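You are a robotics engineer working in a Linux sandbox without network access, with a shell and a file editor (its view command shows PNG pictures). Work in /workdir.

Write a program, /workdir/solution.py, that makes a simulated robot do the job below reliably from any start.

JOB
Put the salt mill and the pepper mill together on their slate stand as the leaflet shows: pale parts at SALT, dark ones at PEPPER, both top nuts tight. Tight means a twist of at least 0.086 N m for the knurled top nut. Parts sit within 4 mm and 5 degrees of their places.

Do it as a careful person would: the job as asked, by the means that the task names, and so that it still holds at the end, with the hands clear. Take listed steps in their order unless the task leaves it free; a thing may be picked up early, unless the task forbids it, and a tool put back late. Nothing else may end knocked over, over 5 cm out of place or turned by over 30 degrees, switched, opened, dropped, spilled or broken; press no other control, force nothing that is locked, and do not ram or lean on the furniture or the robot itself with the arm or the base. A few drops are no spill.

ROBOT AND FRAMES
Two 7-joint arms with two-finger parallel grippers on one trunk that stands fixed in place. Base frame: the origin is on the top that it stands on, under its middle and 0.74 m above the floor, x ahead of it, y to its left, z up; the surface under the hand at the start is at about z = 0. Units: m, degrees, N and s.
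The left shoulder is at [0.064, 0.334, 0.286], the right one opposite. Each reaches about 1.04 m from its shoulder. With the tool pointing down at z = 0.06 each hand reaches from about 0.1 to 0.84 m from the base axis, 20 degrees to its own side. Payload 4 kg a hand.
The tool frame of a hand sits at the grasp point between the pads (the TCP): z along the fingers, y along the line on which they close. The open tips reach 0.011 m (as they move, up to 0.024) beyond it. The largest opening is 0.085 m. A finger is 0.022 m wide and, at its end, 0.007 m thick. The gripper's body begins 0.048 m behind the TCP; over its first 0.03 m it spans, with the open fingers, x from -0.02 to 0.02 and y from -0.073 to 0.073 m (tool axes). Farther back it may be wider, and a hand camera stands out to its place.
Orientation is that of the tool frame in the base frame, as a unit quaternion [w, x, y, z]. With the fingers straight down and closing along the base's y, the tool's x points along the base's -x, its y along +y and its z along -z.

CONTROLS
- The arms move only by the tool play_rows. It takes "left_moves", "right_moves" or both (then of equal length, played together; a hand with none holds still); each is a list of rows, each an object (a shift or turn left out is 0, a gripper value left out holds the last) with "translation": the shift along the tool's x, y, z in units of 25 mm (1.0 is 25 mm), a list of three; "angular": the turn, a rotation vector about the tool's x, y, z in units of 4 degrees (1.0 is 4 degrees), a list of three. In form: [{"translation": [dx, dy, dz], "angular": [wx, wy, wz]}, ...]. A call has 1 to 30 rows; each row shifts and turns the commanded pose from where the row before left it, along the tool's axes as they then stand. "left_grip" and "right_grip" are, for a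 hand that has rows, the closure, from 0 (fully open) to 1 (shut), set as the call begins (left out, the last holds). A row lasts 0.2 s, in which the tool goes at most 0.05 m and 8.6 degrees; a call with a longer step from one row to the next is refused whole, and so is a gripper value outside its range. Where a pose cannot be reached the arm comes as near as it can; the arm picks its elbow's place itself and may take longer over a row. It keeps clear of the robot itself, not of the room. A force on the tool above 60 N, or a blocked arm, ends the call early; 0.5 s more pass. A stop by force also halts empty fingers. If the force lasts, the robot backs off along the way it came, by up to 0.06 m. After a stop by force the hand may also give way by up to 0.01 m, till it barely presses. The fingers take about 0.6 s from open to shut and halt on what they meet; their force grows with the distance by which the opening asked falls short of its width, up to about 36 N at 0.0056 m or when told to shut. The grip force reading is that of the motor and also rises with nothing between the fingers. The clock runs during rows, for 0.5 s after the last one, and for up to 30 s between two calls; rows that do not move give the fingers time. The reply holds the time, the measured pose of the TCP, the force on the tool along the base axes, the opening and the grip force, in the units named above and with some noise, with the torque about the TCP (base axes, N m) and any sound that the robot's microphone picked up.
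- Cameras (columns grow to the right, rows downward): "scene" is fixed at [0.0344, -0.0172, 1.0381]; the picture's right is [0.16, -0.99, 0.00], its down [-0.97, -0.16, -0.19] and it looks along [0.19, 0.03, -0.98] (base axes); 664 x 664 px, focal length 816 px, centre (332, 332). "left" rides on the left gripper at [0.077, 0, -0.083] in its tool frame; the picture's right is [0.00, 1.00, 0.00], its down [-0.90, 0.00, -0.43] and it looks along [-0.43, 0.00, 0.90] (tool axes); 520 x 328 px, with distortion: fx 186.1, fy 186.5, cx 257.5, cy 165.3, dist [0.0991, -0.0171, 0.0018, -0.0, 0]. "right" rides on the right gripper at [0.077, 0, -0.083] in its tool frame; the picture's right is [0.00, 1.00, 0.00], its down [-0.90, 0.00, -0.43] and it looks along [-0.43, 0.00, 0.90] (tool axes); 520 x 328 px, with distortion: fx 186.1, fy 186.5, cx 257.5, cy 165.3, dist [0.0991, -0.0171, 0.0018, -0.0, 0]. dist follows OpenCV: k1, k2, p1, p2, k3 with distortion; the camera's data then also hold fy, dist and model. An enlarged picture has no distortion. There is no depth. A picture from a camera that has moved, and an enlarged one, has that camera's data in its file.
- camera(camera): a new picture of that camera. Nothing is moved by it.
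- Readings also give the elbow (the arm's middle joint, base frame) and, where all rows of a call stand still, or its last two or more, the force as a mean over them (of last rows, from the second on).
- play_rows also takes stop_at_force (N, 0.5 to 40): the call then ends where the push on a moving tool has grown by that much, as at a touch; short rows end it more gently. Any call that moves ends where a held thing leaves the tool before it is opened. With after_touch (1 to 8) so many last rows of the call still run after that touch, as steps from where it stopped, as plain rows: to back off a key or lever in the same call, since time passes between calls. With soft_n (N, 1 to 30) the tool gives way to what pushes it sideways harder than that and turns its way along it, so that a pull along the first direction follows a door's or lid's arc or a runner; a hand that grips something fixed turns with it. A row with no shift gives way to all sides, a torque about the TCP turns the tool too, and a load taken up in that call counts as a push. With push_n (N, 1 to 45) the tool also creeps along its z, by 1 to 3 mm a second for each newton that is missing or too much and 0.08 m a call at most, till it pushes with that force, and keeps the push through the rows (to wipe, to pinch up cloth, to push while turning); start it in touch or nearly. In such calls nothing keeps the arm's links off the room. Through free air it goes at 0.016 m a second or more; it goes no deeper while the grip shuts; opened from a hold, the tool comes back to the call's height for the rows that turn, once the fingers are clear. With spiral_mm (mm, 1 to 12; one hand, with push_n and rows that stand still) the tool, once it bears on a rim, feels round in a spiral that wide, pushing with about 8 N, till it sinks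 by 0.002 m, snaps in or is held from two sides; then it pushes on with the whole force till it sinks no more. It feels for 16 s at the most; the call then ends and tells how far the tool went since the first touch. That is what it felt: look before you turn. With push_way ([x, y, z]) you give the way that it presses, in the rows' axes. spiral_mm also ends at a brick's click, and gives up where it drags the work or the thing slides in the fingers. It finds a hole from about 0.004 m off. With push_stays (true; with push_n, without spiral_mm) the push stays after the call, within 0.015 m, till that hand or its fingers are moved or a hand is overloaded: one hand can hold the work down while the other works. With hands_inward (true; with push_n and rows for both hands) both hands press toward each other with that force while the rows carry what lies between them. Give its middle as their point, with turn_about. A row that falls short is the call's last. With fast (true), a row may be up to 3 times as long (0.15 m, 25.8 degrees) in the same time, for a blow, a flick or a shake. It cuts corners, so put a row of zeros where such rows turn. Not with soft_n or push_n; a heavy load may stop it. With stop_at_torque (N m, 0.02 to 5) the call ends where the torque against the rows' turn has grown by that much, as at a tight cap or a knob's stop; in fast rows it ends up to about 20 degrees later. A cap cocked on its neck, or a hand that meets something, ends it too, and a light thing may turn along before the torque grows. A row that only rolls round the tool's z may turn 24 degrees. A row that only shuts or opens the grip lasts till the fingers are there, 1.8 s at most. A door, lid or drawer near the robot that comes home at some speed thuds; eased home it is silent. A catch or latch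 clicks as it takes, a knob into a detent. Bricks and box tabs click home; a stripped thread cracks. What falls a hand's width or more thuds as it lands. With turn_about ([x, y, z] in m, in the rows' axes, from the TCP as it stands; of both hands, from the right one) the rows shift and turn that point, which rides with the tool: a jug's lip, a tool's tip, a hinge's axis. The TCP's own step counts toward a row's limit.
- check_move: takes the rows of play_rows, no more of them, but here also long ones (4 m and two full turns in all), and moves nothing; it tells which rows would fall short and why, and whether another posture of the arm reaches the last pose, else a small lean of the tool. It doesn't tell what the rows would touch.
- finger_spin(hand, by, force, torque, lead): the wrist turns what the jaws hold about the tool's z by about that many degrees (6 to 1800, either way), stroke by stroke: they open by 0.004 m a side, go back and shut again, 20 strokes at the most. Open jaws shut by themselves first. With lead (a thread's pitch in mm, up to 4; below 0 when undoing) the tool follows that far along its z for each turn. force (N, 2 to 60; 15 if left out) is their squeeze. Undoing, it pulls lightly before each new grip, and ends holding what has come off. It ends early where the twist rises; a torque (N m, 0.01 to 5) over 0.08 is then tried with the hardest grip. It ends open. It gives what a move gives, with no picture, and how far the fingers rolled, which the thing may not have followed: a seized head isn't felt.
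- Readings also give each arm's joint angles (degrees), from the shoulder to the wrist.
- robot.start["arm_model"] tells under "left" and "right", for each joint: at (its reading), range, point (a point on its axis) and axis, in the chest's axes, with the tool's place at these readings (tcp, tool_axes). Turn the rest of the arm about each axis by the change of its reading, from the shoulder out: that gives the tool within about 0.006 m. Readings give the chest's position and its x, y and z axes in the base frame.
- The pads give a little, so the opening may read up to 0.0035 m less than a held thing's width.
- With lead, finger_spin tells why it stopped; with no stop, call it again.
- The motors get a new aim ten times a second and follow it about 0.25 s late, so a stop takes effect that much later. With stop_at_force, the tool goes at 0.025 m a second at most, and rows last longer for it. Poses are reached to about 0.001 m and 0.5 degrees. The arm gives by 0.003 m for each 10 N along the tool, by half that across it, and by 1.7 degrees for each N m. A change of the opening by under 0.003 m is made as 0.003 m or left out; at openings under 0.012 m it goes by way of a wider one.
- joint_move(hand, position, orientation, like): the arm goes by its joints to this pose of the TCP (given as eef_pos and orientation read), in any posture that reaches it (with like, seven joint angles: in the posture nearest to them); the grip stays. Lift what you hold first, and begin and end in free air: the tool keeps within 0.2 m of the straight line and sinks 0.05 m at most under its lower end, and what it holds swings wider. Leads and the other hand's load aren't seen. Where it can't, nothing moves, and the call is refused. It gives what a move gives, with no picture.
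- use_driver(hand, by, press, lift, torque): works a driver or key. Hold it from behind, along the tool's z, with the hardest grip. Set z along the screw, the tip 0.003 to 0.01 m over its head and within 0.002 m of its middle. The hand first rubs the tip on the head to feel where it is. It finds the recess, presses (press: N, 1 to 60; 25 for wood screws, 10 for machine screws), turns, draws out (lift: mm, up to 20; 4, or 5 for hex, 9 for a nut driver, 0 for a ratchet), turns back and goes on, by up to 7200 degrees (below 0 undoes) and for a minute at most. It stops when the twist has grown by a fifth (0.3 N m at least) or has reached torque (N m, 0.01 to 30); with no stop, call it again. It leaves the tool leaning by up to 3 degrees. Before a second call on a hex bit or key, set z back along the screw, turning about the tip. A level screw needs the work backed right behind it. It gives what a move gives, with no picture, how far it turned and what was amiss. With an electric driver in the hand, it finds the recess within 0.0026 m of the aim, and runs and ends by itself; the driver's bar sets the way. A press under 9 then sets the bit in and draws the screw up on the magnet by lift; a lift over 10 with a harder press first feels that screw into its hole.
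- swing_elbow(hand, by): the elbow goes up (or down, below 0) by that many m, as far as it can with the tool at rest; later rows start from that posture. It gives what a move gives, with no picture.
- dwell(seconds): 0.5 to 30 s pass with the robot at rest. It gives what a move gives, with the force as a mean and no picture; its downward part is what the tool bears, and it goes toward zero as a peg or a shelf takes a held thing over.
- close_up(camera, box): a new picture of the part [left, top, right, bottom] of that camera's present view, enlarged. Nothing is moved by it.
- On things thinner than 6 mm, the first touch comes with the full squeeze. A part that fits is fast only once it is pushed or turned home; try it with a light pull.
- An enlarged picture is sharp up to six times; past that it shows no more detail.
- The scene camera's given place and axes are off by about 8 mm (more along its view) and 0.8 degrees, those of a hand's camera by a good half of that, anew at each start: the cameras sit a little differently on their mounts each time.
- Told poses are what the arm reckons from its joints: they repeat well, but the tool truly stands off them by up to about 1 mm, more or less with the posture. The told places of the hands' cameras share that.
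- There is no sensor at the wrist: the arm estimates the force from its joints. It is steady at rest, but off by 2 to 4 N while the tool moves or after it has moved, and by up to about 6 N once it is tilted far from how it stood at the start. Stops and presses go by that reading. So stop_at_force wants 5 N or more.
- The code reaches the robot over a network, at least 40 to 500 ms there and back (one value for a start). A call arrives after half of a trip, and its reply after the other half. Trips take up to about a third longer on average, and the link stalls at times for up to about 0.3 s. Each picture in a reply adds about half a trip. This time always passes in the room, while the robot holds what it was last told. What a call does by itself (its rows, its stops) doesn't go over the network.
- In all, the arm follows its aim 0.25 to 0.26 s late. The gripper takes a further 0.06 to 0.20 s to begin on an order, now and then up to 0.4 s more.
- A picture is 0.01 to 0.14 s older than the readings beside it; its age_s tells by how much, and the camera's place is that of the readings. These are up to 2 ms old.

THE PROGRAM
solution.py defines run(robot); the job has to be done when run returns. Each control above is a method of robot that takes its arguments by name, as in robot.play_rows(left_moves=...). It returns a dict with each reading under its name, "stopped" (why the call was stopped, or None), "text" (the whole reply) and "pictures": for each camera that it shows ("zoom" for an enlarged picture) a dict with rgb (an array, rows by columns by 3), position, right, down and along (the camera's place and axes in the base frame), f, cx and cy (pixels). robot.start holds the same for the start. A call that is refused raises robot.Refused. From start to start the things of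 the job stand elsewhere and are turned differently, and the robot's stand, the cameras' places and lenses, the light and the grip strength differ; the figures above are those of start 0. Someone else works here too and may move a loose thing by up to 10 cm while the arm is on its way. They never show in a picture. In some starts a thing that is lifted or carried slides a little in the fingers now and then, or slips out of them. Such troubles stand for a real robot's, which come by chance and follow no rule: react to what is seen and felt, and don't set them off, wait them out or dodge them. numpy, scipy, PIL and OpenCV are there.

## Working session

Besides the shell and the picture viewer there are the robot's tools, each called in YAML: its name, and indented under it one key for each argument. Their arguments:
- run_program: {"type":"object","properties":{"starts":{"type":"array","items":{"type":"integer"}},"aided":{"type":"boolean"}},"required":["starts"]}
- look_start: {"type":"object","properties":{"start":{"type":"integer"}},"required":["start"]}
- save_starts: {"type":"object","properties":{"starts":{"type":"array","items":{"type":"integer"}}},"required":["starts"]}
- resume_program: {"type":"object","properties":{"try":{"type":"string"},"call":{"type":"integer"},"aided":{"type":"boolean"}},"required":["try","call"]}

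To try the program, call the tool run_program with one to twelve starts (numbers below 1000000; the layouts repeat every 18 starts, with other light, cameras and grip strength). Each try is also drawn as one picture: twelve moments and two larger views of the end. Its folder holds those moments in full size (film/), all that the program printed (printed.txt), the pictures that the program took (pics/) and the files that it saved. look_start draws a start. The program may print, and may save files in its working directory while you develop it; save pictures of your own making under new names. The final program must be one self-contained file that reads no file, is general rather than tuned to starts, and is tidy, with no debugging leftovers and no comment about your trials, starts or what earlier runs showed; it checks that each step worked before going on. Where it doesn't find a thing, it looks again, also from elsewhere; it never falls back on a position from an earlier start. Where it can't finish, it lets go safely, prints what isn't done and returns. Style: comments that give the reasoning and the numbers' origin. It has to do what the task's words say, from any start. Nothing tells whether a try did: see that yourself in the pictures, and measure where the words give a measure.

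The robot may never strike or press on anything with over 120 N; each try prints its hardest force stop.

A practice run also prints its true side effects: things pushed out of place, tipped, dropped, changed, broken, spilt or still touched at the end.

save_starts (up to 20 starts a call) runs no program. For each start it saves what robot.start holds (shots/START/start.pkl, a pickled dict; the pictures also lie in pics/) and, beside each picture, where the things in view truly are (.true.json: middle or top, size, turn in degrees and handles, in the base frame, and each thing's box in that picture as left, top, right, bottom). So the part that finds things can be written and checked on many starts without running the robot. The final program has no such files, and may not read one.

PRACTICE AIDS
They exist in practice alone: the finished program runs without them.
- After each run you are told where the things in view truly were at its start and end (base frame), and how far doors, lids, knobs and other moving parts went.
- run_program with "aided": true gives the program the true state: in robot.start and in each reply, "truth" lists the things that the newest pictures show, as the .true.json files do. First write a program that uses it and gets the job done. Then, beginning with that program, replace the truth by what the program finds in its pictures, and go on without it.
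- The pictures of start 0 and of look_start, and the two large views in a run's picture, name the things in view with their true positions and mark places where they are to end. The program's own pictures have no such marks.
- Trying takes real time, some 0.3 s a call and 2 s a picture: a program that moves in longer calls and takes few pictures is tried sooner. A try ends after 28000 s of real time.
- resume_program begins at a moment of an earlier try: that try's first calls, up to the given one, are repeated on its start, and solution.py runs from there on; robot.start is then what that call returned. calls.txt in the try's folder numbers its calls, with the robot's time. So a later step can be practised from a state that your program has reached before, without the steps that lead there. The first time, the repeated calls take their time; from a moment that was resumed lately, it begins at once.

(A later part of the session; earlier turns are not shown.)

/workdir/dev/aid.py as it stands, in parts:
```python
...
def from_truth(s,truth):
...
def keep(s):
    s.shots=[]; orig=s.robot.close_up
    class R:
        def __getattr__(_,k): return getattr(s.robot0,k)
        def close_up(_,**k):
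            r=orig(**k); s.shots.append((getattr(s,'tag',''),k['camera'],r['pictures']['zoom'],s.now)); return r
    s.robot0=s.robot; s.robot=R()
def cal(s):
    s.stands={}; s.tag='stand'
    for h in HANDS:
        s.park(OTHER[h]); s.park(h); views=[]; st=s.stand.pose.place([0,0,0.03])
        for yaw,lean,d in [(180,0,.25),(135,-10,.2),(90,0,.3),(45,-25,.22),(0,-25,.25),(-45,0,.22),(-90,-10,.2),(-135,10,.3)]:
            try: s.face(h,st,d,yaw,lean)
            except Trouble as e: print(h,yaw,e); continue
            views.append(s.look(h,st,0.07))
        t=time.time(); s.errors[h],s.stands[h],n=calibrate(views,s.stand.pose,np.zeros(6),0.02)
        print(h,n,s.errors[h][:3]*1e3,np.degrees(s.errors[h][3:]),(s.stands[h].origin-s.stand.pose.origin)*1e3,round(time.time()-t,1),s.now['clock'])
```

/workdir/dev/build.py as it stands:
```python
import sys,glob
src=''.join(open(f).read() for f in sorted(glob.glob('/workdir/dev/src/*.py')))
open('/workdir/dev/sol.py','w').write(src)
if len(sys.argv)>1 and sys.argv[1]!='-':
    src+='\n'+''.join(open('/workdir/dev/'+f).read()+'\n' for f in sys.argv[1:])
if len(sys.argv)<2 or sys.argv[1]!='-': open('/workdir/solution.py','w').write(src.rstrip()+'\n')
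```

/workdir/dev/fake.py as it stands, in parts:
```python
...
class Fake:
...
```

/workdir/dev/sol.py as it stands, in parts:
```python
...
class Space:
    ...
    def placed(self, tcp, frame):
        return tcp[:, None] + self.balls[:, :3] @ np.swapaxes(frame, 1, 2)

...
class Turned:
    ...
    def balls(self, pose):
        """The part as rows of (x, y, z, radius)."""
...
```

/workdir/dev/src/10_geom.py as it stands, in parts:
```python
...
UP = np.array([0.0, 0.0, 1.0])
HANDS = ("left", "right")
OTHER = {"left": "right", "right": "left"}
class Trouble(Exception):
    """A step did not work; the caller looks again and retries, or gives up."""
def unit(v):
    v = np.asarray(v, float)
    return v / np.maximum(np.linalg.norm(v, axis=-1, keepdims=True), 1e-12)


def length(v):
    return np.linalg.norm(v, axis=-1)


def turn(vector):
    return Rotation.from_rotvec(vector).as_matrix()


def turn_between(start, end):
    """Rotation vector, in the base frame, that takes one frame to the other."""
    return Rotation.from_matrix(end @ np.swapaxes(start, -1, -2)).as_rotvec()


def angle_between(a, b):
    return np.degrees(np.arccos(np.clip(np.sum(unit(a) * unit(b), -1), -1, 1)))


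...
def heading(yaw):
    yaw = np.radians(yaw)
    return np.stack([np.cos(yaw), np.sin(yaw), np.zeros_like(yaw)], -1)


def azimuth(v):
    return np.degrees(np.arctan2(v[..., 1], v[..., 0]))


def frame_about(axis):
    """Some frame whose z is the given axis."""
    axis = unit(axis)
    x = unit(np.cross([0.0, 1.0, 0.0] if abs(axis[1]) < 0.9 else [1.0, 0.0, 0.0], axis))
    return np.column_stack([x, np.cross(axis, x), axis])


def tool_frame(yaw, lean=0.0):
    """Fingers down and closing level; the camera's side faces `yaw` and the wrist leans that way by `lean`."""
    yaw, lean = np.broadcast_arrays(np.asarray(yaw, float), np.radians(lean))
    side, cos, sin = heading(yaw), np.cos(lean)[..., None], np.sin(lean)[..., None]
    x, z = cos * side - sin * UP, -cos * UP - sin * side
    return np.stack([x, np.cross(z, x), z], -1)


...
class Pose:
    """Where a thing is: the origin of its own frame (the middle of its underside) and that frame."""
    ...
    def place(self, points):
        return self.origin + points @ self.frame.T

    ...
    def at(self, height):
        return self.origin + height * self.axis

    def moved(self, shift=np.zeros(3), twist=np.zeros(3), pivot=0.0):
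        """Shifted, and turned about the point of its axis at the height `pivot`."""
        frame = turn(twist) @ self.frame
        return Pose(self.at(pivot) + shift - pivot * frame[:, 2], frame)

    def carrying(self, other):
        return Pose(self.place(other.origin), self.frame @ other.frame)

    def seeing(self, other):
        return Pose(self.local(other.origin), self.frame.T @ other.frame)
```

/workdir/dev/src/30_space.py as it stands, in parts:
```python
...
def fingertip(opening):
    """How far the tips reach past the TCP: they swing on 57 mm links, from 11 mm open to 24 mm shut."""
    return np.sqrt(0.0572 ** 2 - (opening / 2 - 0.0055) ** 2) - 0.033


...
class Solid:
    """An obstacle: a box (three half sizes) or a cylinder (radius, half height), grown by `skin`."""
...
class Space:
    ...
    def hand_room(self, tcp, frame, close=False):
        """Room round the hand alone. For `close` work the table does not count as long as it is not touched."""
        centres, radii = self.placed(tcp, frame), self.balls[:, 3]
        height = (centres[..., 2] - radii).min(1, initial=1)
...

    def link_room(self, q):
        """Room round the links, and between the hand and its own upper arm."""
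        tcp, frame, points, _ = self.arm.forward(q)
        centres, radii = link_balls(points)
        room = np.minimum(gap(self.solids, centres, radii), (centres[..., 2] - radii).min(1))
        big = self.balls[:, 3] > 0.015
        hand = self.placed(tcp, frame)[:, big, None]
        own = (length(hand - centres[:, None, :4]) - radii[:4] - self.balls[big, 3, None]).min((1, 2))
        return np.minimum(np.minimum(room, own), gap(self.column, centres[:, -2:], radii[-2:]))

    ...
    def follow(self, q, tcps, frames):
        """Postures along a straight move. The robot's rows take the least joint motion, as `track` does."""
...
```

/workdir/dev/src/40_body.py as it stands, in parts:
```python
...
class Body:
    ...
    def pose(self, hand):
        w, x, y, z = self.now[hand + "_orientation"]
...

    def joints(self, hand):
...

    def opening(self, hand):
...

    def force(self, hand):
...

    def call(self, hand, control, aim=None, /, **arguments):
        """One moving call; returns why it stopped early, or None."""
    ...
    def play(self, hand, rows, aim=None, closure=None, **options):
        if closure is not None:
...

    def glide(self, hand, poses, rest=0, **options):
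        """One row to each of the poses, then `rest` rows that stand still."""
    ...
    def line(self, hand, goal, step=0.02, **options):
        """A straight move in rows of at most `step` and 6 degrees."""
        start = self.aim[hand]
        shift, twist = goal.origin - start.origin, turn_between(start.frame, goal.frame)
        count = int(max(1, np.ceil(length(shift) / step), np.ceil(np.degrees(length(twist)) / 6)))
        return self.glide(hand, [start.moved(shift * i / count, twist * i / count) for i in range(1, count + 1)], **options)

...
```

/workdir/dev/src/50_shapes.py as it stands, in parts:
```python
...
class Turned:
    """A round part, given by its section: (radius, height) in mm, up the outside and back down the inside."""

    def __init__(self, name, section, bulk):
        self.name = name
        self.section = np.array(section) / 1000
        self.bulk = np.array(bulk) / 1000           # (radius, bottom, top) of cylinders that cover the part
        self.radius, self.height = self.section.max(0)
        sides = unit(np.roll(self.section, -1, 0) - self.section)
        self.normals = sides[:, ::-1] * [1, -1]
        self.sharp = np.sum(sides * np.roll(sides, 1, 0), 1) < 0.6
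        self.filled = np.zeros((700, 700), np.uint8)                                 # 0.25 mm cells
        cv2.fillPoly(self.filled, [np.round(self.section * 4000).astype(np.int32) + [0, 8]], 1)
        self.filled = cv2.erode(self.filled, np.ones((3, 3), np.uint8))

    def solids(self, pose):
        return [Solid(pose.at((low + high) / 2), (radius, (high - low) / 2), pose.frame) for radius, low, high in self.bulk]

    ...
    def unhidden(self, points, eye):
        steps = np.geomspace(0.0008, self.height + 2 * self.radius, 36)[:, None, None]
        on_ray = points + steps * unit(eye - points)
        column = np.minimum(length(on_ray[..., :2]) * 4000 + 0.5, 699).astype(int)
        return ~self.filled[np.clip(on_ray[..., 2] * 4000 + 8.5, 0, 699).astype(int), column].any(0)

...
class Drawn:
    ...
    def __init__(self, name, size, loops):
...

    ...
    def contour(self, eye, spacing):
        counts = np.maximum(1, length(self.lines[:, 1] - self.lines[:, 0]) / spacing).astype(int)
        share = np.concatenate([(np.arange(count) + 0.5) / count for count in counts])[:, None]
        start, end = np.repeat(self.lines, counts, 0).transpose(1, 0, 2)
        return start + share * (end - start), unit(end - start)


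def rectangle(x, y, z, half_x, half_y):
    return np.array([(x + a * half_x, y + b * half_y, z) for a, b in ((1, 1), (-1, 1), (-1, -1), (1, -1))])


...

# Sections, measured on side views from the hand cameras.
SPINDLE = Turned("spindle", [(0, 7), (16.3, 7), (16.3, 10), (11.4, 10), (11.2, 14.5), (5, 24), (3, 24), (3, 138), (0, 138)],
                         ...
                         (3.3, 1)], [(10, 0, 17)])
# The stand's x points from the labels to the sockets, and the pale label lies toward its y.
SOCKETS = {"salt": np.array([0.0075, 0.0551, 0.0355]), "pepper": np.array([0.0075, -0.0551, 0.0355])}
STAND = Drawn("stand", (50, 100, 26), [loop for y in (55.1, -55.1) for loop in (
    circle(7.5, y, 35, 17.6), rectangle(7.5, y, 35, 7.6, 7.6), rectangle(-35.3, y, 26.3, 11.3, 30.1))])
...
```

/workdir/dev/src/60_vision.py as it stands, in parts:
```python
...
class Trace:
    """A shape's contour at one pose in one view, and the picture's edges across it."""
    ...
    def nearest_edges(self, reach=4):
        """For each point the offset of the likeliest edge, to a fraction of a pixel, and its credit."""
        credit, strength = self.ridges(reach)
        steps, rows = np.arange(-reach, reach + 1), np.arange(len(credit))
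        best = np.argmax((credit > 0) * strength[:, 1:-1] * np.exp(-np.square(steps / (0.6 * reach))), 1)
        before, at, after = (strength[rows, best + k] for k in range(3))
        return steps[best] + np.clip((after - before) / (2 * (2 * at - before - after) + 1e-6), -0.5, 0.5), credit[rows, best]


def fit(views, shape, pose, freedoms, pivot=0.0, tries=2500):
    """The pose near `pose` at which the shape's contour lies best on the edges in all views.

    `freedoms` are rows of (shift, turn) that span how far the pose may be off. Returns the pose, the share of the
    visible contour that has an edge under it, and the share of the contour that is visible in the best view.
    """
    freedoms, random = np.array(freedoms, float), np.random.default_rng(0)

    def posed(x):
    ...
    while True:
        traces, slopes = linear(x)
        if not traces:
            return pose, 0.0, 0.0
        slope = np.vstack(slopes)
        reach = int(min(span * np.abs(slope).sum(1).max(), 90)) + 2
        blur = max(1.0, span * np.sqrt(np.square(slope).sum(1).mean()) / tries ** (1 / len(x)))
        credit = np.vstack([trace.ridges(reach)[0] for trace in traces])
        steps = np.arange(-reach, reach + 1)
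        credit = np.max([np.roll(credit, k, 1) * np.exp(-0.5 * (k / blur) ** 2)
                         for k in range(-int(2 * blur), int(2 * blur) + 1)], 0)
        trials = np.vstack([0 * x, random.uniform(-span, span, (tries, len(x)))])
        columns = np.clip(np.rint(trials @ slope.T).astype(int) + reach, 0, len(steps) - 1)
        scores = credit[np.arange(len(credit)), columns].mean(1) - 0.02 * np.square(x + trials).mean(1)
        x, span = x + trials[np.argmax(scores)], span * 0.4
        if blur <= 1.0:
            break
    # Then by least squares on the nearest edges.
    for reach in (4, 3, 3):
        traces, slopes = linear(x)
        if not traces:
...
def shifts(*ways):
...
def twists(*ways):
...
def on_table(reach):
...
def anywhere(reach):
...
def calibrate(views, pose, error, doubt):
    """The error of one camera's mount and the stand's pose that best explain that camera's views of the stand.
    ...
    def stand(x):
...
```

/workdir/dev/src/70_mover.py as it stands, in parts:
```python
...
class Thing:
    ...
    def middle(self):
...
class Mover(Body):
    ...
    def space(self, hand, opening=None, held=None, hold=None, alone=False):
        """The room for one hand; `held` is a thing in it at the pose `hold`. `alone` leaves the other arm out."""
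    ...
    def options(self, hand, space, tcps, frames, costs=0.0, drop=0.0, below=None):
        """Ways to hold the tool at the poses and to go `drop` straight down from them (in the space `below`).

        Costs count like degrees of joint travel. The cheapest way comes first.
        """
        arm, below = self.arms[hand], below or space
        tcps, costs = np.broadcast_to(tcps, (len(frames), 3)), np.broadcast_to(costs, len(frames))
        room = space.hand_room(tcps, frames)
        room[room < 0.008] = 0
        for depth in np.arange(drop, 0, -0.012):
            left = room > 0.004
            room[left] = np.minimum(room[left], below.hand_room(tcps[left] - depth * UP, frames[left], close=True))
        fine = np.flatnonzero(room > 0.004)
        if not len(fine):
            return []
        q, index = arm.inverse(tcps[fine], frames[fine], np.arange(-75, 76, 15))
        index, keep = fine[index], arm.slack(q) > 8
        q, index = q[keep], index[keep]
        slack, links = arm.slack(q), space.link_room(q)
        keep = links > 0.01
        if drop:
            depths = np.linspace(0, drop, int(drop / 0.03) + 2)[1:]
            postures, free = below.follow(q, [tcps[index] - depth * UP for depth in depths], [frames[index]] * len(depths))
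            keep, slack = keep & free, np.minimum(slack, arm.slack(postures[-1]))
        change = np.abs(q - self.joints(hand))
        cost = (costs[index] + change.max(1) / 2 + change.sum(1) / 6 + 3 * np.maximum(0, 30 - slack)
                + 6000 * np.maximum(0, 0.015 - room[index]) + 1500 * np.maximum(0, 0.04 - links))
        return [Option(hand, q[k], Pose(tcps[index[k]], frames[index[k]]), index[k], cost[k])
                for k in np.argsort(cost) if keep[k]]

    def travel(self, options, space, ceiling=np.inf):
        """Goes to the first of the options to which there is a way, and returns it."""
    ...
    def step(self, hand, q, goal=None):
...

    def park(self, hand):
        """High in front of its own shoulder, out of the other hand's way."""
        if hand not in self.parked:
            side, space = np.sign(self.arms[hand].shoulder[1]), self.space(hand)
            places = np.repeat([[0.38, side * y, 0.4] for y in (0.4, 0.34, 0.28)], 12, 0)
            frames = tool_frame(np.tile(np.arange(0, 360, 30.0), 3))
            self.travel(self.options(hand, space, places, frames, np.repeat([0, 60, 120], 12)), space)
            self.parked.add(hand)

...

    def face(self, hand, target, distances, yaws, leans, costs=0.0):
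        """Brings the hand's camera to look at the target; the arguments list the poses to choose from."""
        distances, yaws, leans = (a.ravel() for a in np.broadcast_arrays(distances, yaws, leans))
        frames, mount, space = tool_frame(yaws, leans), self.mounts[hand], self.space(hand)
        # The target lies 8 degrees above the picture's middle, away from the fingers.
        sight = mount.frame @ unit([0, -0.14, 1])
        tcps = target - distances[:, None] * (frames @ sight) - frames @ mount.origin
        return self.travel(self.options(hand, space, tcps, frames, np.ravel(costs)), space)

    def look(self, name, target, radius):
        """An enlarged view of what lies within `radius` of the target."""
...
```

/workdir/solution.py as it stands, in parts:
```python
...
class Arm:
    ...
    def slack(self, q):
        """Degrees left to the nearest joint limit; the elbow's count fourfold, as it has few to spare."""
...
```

View /workdir/v/m.png

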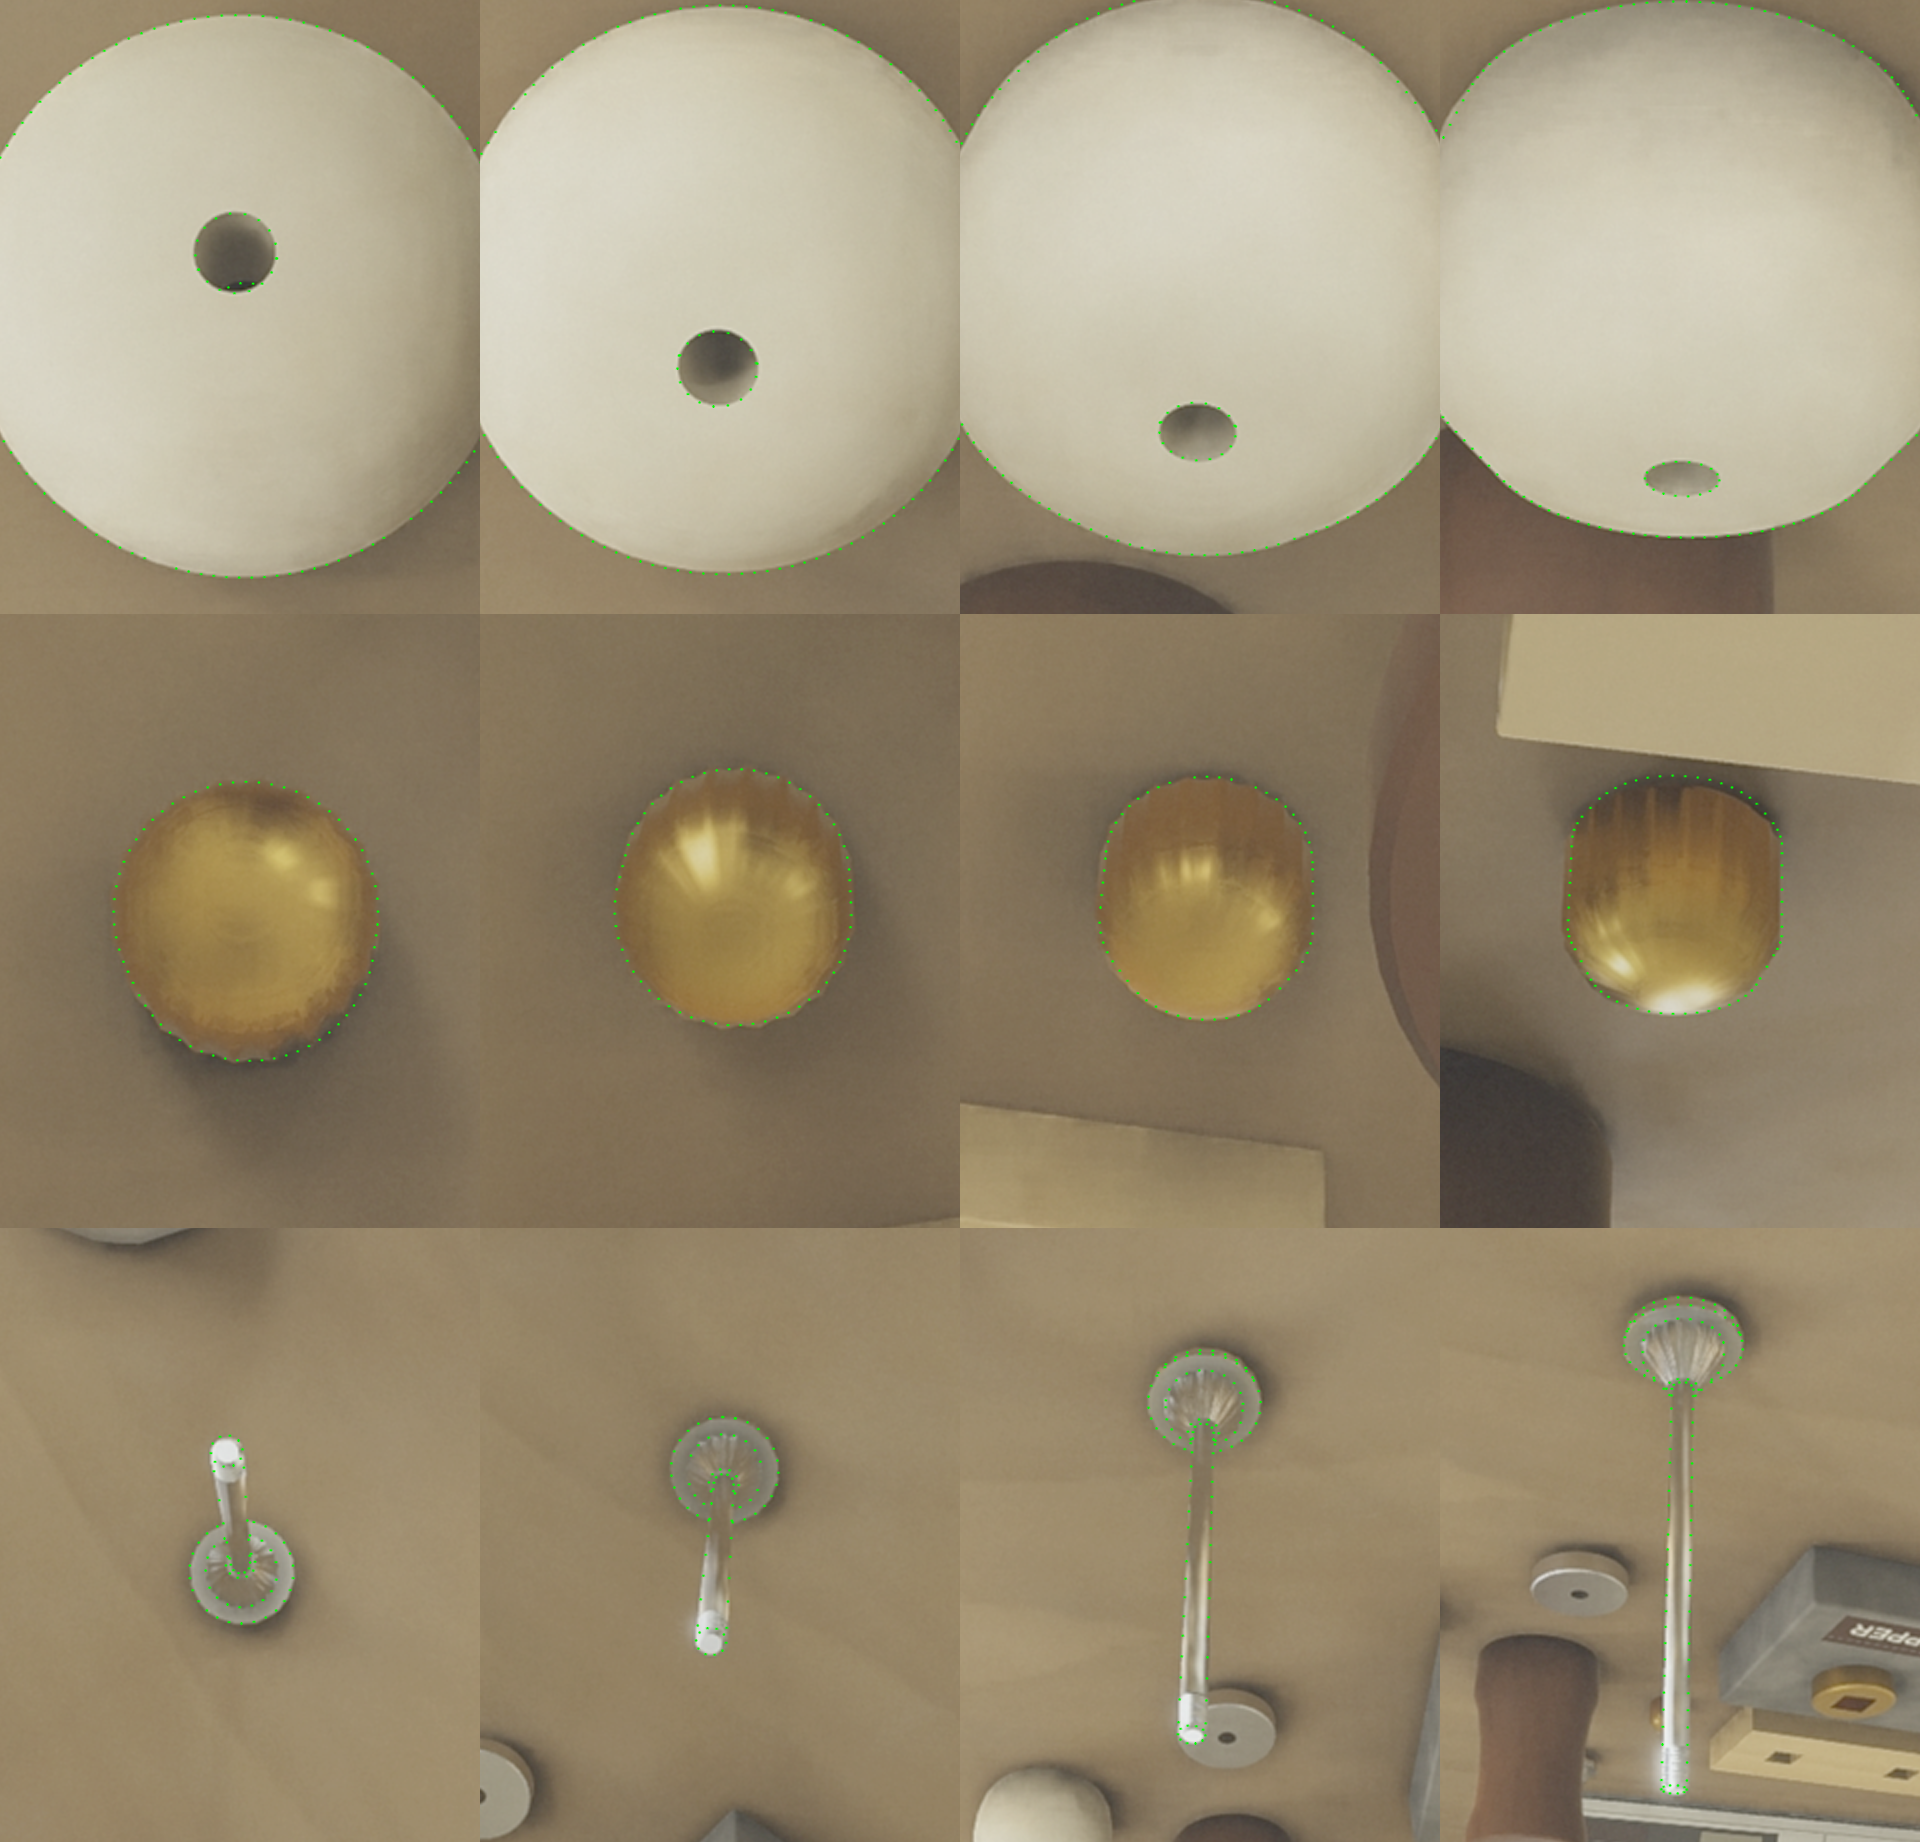

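```bash
cd /workdir/dev; python3 - <<'E'
p='src/50_shapes.py'; s=open(p).read()
a=s.index('# Sections, measured'); b=s.index("# The stand's x")
s=s[:a]+'''class Foot:
    """The square foot under a spindle's flange, the only thing on any part that is not round."""

    corners = rectangle(0, 0, 0, 7.05, 7.05) / 1000

    def contour(self, eye, spacing):
        ends, top = np.roll(self.corners, -1, 0), self.corners + 0.007 * UP
        front = np.sum((self.corners + ends) * (eye - self.corners), 1) > 0
        lines = np.concatenate([np.stack([self.corners, ends], 1)[front | (eye[2] < 0)],
                                np.stack([self.corners, top], 1)[front | np.roll(front, 1)]])
        points, tangents = along_lines(lines, spacing)
        seen = SPINDLE.unhidden(points, eye)
        return points[seen], tangents[seen]


# The sections were measured with the hand cameras, from several sides.
SPINDLE = Turned("spindle", [(0, 7), (16.2, 7), (16.2, 10), (11.2, 10), (11, 14.2), (4.3, 24.3), (2.9, 24.3), (2.9, 137.7),
                             (0, 137.7)],
                 bulk=[(10.3, 0, 7), (16.5, 7, 10), (11.5, 10, 24), (3, 24, 138)], grips=[(118, 28), (75, 14)])
RING = Turned("grinding ring", [(12.4, 0), (18.5, 0), (18.5, 13.2), (12.4, 13.2)], bulk=[(18.5, 0, 14)], grips=[(7, 12)])
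BARREL = Turned("barrel", [(20.5, 0), (27.4, 0), (28.6, 7.3), (28, 20.7), (24.4, 34), (23, 48), (22.8, 62), (24.9, 77),
                           (26.3, 89.7), (26, 91), (13.9, 91), (13.9, 25.8), (20.5, 25.8)],
                bulk=[(28.5, 0, 35), (26.3, 35, 91)], grips=[(88, 13), (56, 16)])
PLATE = Turned("drive plate", [(5.5, 0), (13, 0), (13, 4), (18.4, 4), (18.4, 11.8), (3.5, 11.8), (3.5, 2.6)],
               bulk=[(18.5, 0, 12)], grips=[(8, 3.5)])
HEAD = Turned("head", [(21.5, 0), (25, 0), (27.9, 8.6), (28.2, 18.9), (26.1, 28.7), (20, 35.8), (10, 39.2), (3.7, 39.2),
                       (3.7, 10), (7, 7), (21.5, 7)], bulk=[(28.2, 0, 30), (25, 30, 39)], grips=[(16, 12)])
NUT = Turned("top nut", [(4.3, 0), (8.8, 0), (10, 1.3), (10, 11.2), (8, 15.2), (4, 16.7), (0, 17), (0, 12), (3.3, 12),
                         (3.3, 1)], bulk=[(10, 0, 17)], grips=[(7, 4.5)])
FOOT = Foot()
'''+s[b:]
s=s.replace("def __init__(self, name, section, bulk):","def __init__(self, name, section, bulk, grips):")
s=s.replace('''        self.radius, self.height = self.section.max(0)
''','''        self.grips = np.array(grips) / 1000         # (height at which to hold it, how far the pads reach below that)
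        self.radius, self.height = self.section.max(0)
''')
s=s.replace('''    def solids(self, pose):
        return [Solid(pose.at((low''','''    def width(self, height):
        outside = self.section[1:np.argmax(self.section[:, 1]) + 1]
        return 2 * np.interp(height, outside[:, 1], outside[:, 0])

    def solids(self, pose):
        return [Solid(pose.at((low''')
a=s.index('        counts = np.maximum'); b=s.index('def rectangle')
s=s[:a]+'''        return along_lines(self.lines, spacing)


def along_lines(lines, spacing):
    counts = np.maximum(1, length(lines[:, 1] - lines[:, 0]) / spacing).astype(int)
    share = np.concatenate([(np.arange(count) + 0.5) / count for count in counts])[:, None]
    start, end = np.repeat(lines, counts, 0).transpose(1, 0, 2)
    return start + share * (end - start), unit(end - start)


'''+s[b:]
open(p,'w').write(s)

p='src/10_geom.py'; s=open(p).read()
a=s.index('    """Some frame whose z'); b=s.index('def tool_frame')
s=s[:a]+'''    """A frame whose z is the given axis and whose y is level."""
    axis = unit(axis)
    y = heading(azimuth(axis) + 90)
    return np.column_stack([np.cross(y, axis), y, axis])


'''+s[b:]
s=s.rstrip('\n')+'''

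    def inverse(self):
        return self.seeing(Pose(np.zeros(3)))

    def raised(self, height):
        return Pose(self.origin + height * UP, self.frame)

    def spun(self, angle):
        """Turned about its own axis."""
        return Pose(self.origin, self.frame @ turn(np.radians(angle) * UP))


def steps(start, goal, step):
    """Poses along the straight way to the goal, at most `step` and 6 degrees apart."""
    shift, twist = goal.origin - start.origin, turn_between(start.frame, goal.frame)
    count = int(max(1, np.ceil(length(shift) / step), np.ceil(np.degrees(length(twist)) / 6)))
    return [start.moved(shift * i / count, twist * i / count) for i in range(1, count + 1)]


def stacked(poses):
    return np.array([pose.origin for pose in poses]), np.array([pose.frame for pose in poses])


'''
open(p,'w').write(s)

p='src/40_body.py'; s=open(p).read()
a=s.index('        """A straight move in rows'); b=s.index('    def hop')
s=s[:a]+'''        return self.glide(hand, steps(self.aim[hand], goal, step), **options)

'''+s[b:]
open(p,'w').write(s)
p='src/60_vision.py'; s=open(p).read()
s=s.replace("steps, rows = np.arange(-reach, reach + 1), np.arange(len(credit))","places, rows = np.arange(-reach, reach + 1), np.arange(len(credit))").replace("np.square(steps / (0.6","np.square(places / (0.6").replace("return steps[best]","return places[best]").replace("        steps = np.arange(-reach, reach + 1)\n","").replace("0, len(steps) - 1)","0, 2 * reach)")
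open(p,'w').write(s)
p='src/50_shapes.py'; s=open(p).read()
s=s.replace("        steps = np.geomspace","        reaches = np.geomspace").replace("points + steps * unit","points + reaches * unit")
open(p,'w').write(s)

p='src/30_space.py'; s=open(p).read()
s=s.replace('''    def link_room(self, q):''','''    def way_room(self, tcps, frames, drop, below):
        """Room for the hand at the poses and, in the space `below`, on the way `drop` straight down; 0 if too little."""
        room = self.hand_room(tcps, frames)
        room[room < 0.008] = 0
        for depth in np.arange(drop, 0, -0.012):
            left = room > 0.004
            room[left] = np.minimum(room[left], below.hand_room(tcps[left] - depth * UP, frames[left], close=True))
        return room * (room > 0.004)

    def link_room(self, q):''')
open(p,'w').write(s)

p='src/70_mover.py'; s=open(p).read()
a=s.index('        room = space.hand_room(tcps, frames)'); b=s.index('        if not len(fine)')
s=s[:a]+'''        room = space.way_room(tcps, frames, drop, below)
        fine = np.flatnonzero(room)
'''+s[b:]
s=s.replace('''    def park(self''','''    def carry(self, hand, space, goals, drop=0.0, below=None):
        """Takes a load to one of the tool poses, from which it can go `drop` down. Returns the number of that pose.

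        It goes the direct way and no higher than it must, as one carries anything that could fall.
        """
        start, (tcps, frames), below = self.aim[hand], stacked(goals), below or space
        room = space.way_room(tcps, frames, drop, below)
        costs = np.degrees(length(turn_between(start.frame, frames))) + 6000 * np.maximum(0, 0.015 - room)
        for index in [index for index in np.argsort(costs) if room[index]][:14]:
            way = self.low_way(space, start, goals[index])
            if way is None:
                continue
            onward = way + steps(goals[index], goals[index].raised(-drop), 0.03)
            postures, free = space.follow(self.joints(hand)[None], *stacked(onward))
            if free[0] and space.arm.slack(postures[len(way) - 1:, 0]).min() > 15:
                stop = self.glide(hand, way, rest=1)
                if stop:
                    raise Trouble(stop)
                return index
        ceiling = max(start.origin[2], tcps[:, 2].max()) + 0.15
        return self.travel(self.options(hand, space, tcps, frames, 0.0, drop, below), space, ceiling).index

    @staticmethod
    def low_way(space, start, goal):
        line = [start] + steps(start, goal, 0.02)
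        (tcps, frames), lowest = stacked(line), min(start.origin[2], goal.origin[2])
        wanted = min(0.02, space.hand_room(tcps[[0, -1]], frames[[0, -1]]).min() - 0.001)
        tcps[1:-1, 2], tight = lowest, np.ones(len(line), bool)
        while True:
            tight[tight] = space.hand_room(tcps[tight], frames[tight]) < wanted
            if not tight.any():
                break
            tcps[tight, 2] += 0.015
            if tcps[:, 2].max() > 0.4:
                return None
        # The hand is up one step before an obstacle, and climbs by 3 cm a step.
        apart = np.abs(np.arange(len(line)) - np.arange(len(line))[:, None])
        heights = (tcps[:, 2] - 0.03 * np.maximum(apart - 1, 0)).max(1)
        corners = [start] + [pose.raised(height - pose.origin[2]) for pose, height in zip(line, heights)] + [goal]
        way = [pose for a, b in zip(corners, corners[1:]) for pose in steps(a, b, 0.022)]
        return way if space.hand_room(*stacked(way)).min() > min(wanted, 0.008) - 0.002 else None

    def park(self''')
s=s.replace('''    def face(self, hand, target, distances, yaws, leans, costs=0.0):''','''    def face(self, hand, target, distances, yaws, leans, costs=0.0, aside=0.0):''')
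s=s.replace('''        # The target lies 8 degrees above the picture's middle, away from the fingers.
        sight = mount.frame @ unit([0, -0.14, 1])''','''        # The target lies 8 degrees above the picture's middle, away from the fingers, and at the slope `aside`.
        sight = mount.frame @ unit([aside, -0.14, 1])''')
open(p,'w').write(s)
E
cat > t4.py <<'E'
SEATS={SPINDLE:0.0285,RING:0.0385,BARREL:0.026,PLATE:0.113,HEAD:0.119,NUT:0.158}
LEANS={SPINDLE:(0,20,-20,35,-35,50,-50),RING:(40,-55,48,55),BARREL:(0,20,-20,40,-40),PLATE:(0,),HEAD:(0,20,-20),NUT:(0,)}
HOVER=0.06
def grasp_poses(part,grip,slant,support):
    waist,reach=grip
    frames=frame_about(part.pose.axis)@tool_frame(np.arange(0,360,15.),slant)
    frames=frames[(np.abs(frames[:,2,1])<0.1)&(frames[:,2,2]<-0.45)]
    lean=np.arctan2(-frames[:,2,0],-frames[:,2,2])[:,None]; sign=np.where(lean<0,-1,1)
    side=np.cos(lean)*frames[:,:,0]-np.sin(lean)*frames[:,:,2]
    corner=part.pose.at(waist)+sign*side*np.maximum(0.011*(1-np.abs(lean)/np.radians(45)),-0.004)
    corner[:,2]=np.maximum(corner[:,2]-reach,support+0.0025)
    return corner-0.011*sign*frames[:,:,0]-fingertip(part.shape.width(waist))*frames[:,:,2],frames
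class W(Mover):
    def seat(s,h,mill,shape): return Pose(s.stands[h].place(SOCKETS[mill]*[1,1,0]+SEATS[shape]*UP),s.stands[h].frame)
    def drop(s,shape): return 0.05 if shape is SPINDLE else 0.18-SEATS[shape]
    def goals(s,h,mill,shape,hold,angles=np.arange(0,360,15.)):
        return [s.seat(h,mill,shape).raised(s.drop(shape)).spun(a).carrying(hold.inverse()) for a in angles]
    def plan(s,part,mill):
        sh=part.shape
        for h in sorted(HANDS,key=lambda h:length(s.arms[h].shoulder-part.pose.origin)):
            for slant in LEANS[sh]:
                for grip in sh.grips:
                    op=min(sh.width(grip[0])+0.024,0.085)
                    tcps,frames=grasp_poses(part,grip,slant,0)
                    if not len(tcps): continue
                    o=s.options(h,s.space(h,op,alone=True),tcps+HOVER*UP,frames,0,HOVER)
                    if not o: continue
                    hold=o[0].pose.raised(-HOVER).seeing(part.pose)
                    if s.options(h,s.space(h,op,part,hold,alone=True),*stacked(s.goals(h,mill,sh,hold)),0,s.drop(sh),s.space(h,op,part,alone=True)): return h,grip,slant,op
        raise Trouble('no grasp')
    def pick(s,part,mill):
        h,grip,slant,op=s.plan(part,mill); sh=part.shape
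        s.park(OTHER[h]); s.grip(h,op); sp=s.space(h); tcps,frames=grasp_poses(part,grip,slant,0)
        o=s.travel(s.options(h,sp,tcps+HOVER*UP,frames,0,HOVER),sp)
        s.tag=part.name+' table'; v=s.look(h,part.middle(),max(sh.radius,sh.height/2)+0.01); z=s.stands[h].origin[2]
        p,m,share=fit([v],sh,part.pose.raised(z),on_table(0.008))
        print('pick',part.name,h,slant,grip,(p.origin-part.pose.origin)*1e3,round(m,2),round(share,2))
        part.pose=p; tcps,frames=grasp_poses(part,grip,slant,z); G=Pose(tcps[o.index],frames[o.index])
        s.line(h,G.raised(HOVER)); st=s.line(h,G,0.01,stop_at_force=12,rest=2)
        st2=s.grip(h,0); T=s.pose(h); hold=T.seeing(part.pose); hold.origin=hold.origin*[1,0,1]
        print('  grip',st,st2,s.opening(h),s.force(h),(T.origin-G.origin)*1e3)
        st=s.line(h,G.raised(0.04),0.01)
        if st: raise Trouble(st)
        return h,hold,op
    def check(s,h,part,hold):
        sh=part.shape; T=s.pose(h); P=T.carrying(hold); s.tag=part.name+' held'
        v=s.look(h,P.at(sh.height/2),max(sh.radius,sh.height/2)+0.01); x,y,z=T.frame.T
        p,m,share=fit([v],sh,P,shifts(x*0.004,z*0.004,y*0.001)+twists(y*4,x*1),pivot=(T.origin-P.origin)@P.axis)
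        n=T.seeing(p); print('  held',(n.origin-hold.origin)*1e3,np.degrees(turn_between(hold.frame,n.frame)),round(m,2),round(share,2))
        return n
    def foot(s,h,part,hold):
        o=OTHER[h]; P=s.pose(h).carrying(hold); part.pose=P
        yaws,leans,d=(a.ravel() for a in np.meshgrid(np.arange(0,360,15.),[70,60,50,42],[.17,.22]))
        op=s.face(o,P.at(0.008),d,yaws,leans,(70-leans)*4+d*300); print('  view',yaws[op.index],leans[op.index],d[op.index])
        total=0
        for a in (0,30):
            if a: s.line(h,P.spun(a).carrying(hold.inverse()),rest=2)
            Q=s.pose(h).carrying(hold); s.tag='foot'; v=s.look(o,Q.at(0.015),0.025)
            p,m,share=fit([v],SPINDLE,Q,anywhere(0.004)+twists([1,0,0],[0,1,0]))
            sc=np.array([np.mean((lambda off,cr:cr*np.exp(-off**2/2/1.2**2))(*Trace(v,FOOT,p.spun(t),0.0005).nearest_edges(4))) for t in range(90)]); total=total+sc
            print('  foot',(p.origin-Q.origin)*1e3,round(m,2),sc.argmax(),sc.max().round(2),np.median(sc).round(2))
        s.park(o)
        return hold.spun(total.argmax())
def cal(s):
    s.stands={}; s.tag='stand'
    for h in HANDS:
        s.park(OTHER[h]); s.park(h); views=[]; st=s.stand.pose.place([0,0,0.03])
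        for yaw,lean,d,a in [(180,0,.25,.6),(135,-10,.2,0),(90,0,.28,-.6),(45,-25,.22,0),(0,-25,.25,.6),(-45,0,.22,0),(-90,-10,.24,-.6),(-135,10,.3,0)]:
            try: s.face(h,st,d,yaw,lean,aside=a)
            except Trouble as e: print(h,yaw,e); continue
            views.append(s.look(h,st,0.075))
        s.errors[h],s.stands[h],n=calibrate(views,s.stand.pose,np.zeros(6),0.02)
        print(h,n,s.errors[h][:3]*1e3,np.degrees(s.errors[h][3:]),(s.stands[h].origin-s.stand.pose.origin)*1e3,azimuth(s.stands[h].frame[:,0]).round(2))
def run(robot):
    s=W(robot); from_truth(s,robot.start['truth']); keep(s); s.stands={}
    try:
        cal(s); done=[]
        for sh in SEATS:
            for mill in SOCKETS:
                other='pepper' if mill=='salt' else 'salt'
                part=max([t for t in s.things if t.shape is sh and t not in done and other not in t.name],key=lambda t:t.pose.origin[1])
                h,hold,op=s.pick(part,mill); angles=np.arange(0,360,15.)
                if sh is SPINDLE:
                    s.carry(h,s.space(h,op,part,hold),[g.raised(0.07) for g in s.goals(h,mill,sh,hold)])
                    hold=s.foot(h,part,hold); angles=np.arange(0,360,90.)
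                k=s.carry(h,s.space(h,op,part,hold),s.goals(h,mill,sh,hold,angles),s.drop(sh),s.space(h,op,part))
                seen=s.check(h,part,hold)
                if sh is SPINDLE:
                    s.tag='socket'; v=s.look(h,s.seat(h,mill,sh).origin,0.04); p,m,share=fit([v],STAND,s.stands[h],on_table(0.002)); print('  socket',(p.origin-s.stands[h].origin)*1e3,round(m,2))
                G=s.goals(h,mill,sh,hold,angles)[k]; E=G.raised(-s.drop(sh))
                st=s.line(h,E.raised(-0.003),0.005,stop_at_force=7)
                print('  down',st,(s.pose(h).origin-E.origin)*1e3,s.force(h),'call',s.now['clock'])
                if s.pose(h).origin[2]-E.origin[2]>0.004 and sh is not NUT:
                    way=(s.pose(h).frame.T@-UP).tolist()
                    st=s.play(h,[{}]*3,push_n=10,spiral_mm=3,push_way=way); print('  spiral',st,(s.pose(h).origin-E.origin)*1e3,s.now['text'][:300])
                if sh is NUT:
                    for _ in range(2):
                        st=s.call(h,'finger_spin',hand=h,by=1800,force=15,torque=0.13,lead=1.0); print('  spin',st,(s.pose(h).origin-E.origin)*1e3,s.now['text'][:400])
                s.grip(h,op); T=s.aim[h]; s.line(h,T.raised(s.drop(sh)+0.01))
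                part.pose=s.seat(h,mill,sh); done.append(part); s.tag=part.name+' seated'
                v=s.look(h,part.middle(),max(sh.radius,sh.height/2)+0.015); p,m,share=fit([v],sh,part.pose,anywhere(0.005)+twists([3,0,0],[0,3,0]))
                print('  seated',(p.origin-part.pose.origin)*1e3,angle_between(p.axis,UP).round(1),round(m,2))
    except Trouble as e: print('TROUBLE',e)
    finally: pickle.dump((s.shots,s.errors,{h:(p.origin,p.frame) for h,p in s.stands.items()}),open('shots.pkl','wb'))
E
python3 build.py aid.py t4.py; cat > f1.py <<'E'
from fake import *
import time,sys,os
os.chdir('/tmp')
src=open('/workdir/solution.py').read().replace("calibrate(views,s.stand.pose,np.zeros(6),0.02)","np.zeros(6),s.stand.pose,0").replace("def fit(views, shape, pose,","def fit(views,shape,pose,*a,**k): return pose,1,1\ndef fit0(views, shape, pose,").replace("sc=np.array([np.mean(","sc=np.array([0 and np.mean(")
Fake.finger_spin=lambda s,**k:s.now
for n in map(int,sys.argv[1:]):
    g={}; out=[]; g['print']=lambda *a:out.append(' '.join(map(str,a))); exec(src,g)
    r=Fake(n); t=time.time(); g['run'](r); print(n,r.calls,round(r.now['clock']),round(time.time()-t),[o[:38] for o in out if o[:4]in('TROU','pick')][-12 if len(sys.argv)<3 else -2:])
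E
python3 f1.py 9
```

```text
9 79 142 28 ['pick mill spindle right 0 [0.12 0.03] ', 'pick mill spindle right 0 [0.12 0.03] ', 'TROUBLE no grasp']
```

```bash
cd /workdir/dev; cat > /tmp/d.py <<'E'
import sys; sys.path.insert(0,'/workdir/dev')
from fake import *
exec(open('/workdir/dev/aid.py').read()); exec(open('/workdir/dev/t4.py').read())
r=Fake(9); s=W(r); from_truth(s,r.start['truth']); s.stands={h:s.stand.pose for h in HANDS}
for t,m in zip([t for t in s.things if t.shape is SPINDLE],SOCKETS): t.pose=s.seat('left',m,SPINDLE)
for part in [t for t in s.things if t.shape is RING]:
  for h in HANDS:
    for slant in (30,35,40,48,55,-45,-50,-55,-60):
        tcps,frames=grasp_poses(part,RING.grips[0],slant,0); sp=s.space(h,0.061,alone=True)
        hold=Pose(tcps[0],frames[0]).seeing(part.pose); G=stacked(s.goals(h,'salt',RING,hold)); a,b=s.space(h,.061,part,hold,alone=True),s.space(h,.061,part,alone=True)
        P=sp.placed(tcps,frames)
        print(part.name[:4],h,slant,'low',(P[0,:,2]-sp.balls[:,3]).min().round(4),(sp.way_room(tcps+.06*UP,frames,.06,sp)>0).sum(),len(s.options(h,sp,tcps+.06*UP,frames,0,.06)),'|',(a.way_room(*G,.14,b)>0).sum(),a.way_room(*G,.14,b).max().round(4),len(s.options(h,a,*G,0,.14,b)))
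E
python3 /tmp/d.py
```

```text
salt left 30 low 0.0062 10 167 | 0 0.0 0
salt left 35 low 0.006 7 112 | 0 0.0 0
salt left 40 low 0.0058 7 108 | 0 0.0 0
salt left 48 low 0.0053 6 88 | 0 0.0 0
salt left 55 low -0.0046 0 0 | 0 0.0 0
salt left -45 low 0.0055 6 94 | 0 0.0 0
salt left -50 low 0.0052 7 82 | 0 0.0 0
salt left -55 low 0.0049 7 70 | 0 0.0 0
salt left -60 low 0.0046 6 29 | 0 0.0 0
salt right 30 low 0.0062 10 51 | 0 0.0 0
salt right 35 low 0.006 7 18 | 0 0.0 0
salt right 40 low 0.0058 7 29 | 0 0.0 0
salt right 48 low 0.0053 6 33 | 0 0.0 0
salt right 55 low -0.0046 0 0 | 0 0.0 0
salt right -45 low 0.0055 6 28 | 0 0.0 0
salt right -50 low 0.0052 7 35 | 0 0.0 0
salt right -55 low 0.0049 7 38 | 0 0.0 0
salt right -60 low 0.0046 6 27 | 0 0.0 0
pepp left 30 low 0.0062 21 234 | 0 0.0 0
pepp left 35 low 0.006 18 211 | 0 0.0 0
pepp left 40 low 0.0058 13 119 | 0 0.0 0
pepp left 48 low 0.0053 7 51 | 0 0.0 0
pepp left 55 low -0.0046 0 0 | 0 0.0 0
pepp left -45 low 0.0055 17 213 | 0 0.0 0
pepp left -50 low 0.0052 7 80 | 0 0.0 0
pepp left -55 low 0.0049 5 34 | 0 0.0 0
pepp left -60 low 0.0046 5 39 | 0 0.0 0
pepp right 30 low 0.0062 21 356 | 0 0.0 0
pepp right 35 low 0.006 18 271 | 0 0.0 0
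pepp right 40 low 0.0058 13 183 | 0 0.0 0
pepp right 48 low 0.0053 7 87 | 0 0.0 0
pepp right 55 low -0.0046 0 0 | 0 0.0 0
pepp right -45 low 0.0055 17 262 | 0 0.0 0
pepp right -50 low 0.0052 7 148 | 0 0.0 0
pepp right -55 low 0.0049 5 85 | 0 0.0 0
pepp right -60 low 0.0046 5 79 | 0 0.0 0
```

```bash
cd /workdir/dev; sed -i 's/else 0.18-SEATS/else 0.192-SEATS/' t4.py; sed -i 's/,\.14,/,.153,/g' /tmp/d.py; python3 /tmp/d.py | head -9; python3 build.py aid.py t4.py; python3 f1.py 9
```

```text
salt left 30 low 0.0062 10 167 | 0 0.0 0
salt left 35 low 0.006 7 112 | 18 0.0104 219
salt left 40 low 0.0058 7 108 | 18 0.014 155
salt left 48 low 0.0053 6 88 | 12 0.014 42
salt left 55 low -0.0046 0 0 | 8 0.014 7
salt left -45 low 0.0055 6 94 | 16 0.014 77
salt left -50 low 0.0052 7 82 | 12 0.014 20
salt left -55 low 0.0049 7 70 | 11 0.014 13
salt left -60 low 0.0046 6 29 | 10 0.014 10
9 204 336 32 ['pick mill spindle right 0 [0.12 0.03] ', 'pick mill spindle right 0 [0.12 0.03] ', 'pick salt grinding ring right 40 [0.01', 'pick pepper grinding ring left 40 [0.0', 'pick salt mill barrel left 20 [0.09 0.', 'pick pepper mill barrel right 20 [0.09', 'pick drive plate left 0 [0.01 0.  ] [0', 'pick drive plate left 0 [0.01 0.  ] [0', 'pick salt mill head right 20 [0.02 0.0', 'pick pepper mill head left 0 [0.02 0.0', 'pick knurled top nut left 0 [0.01 0.  ', 'pick knurled top nut right 0 [0.01 0. ']
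```

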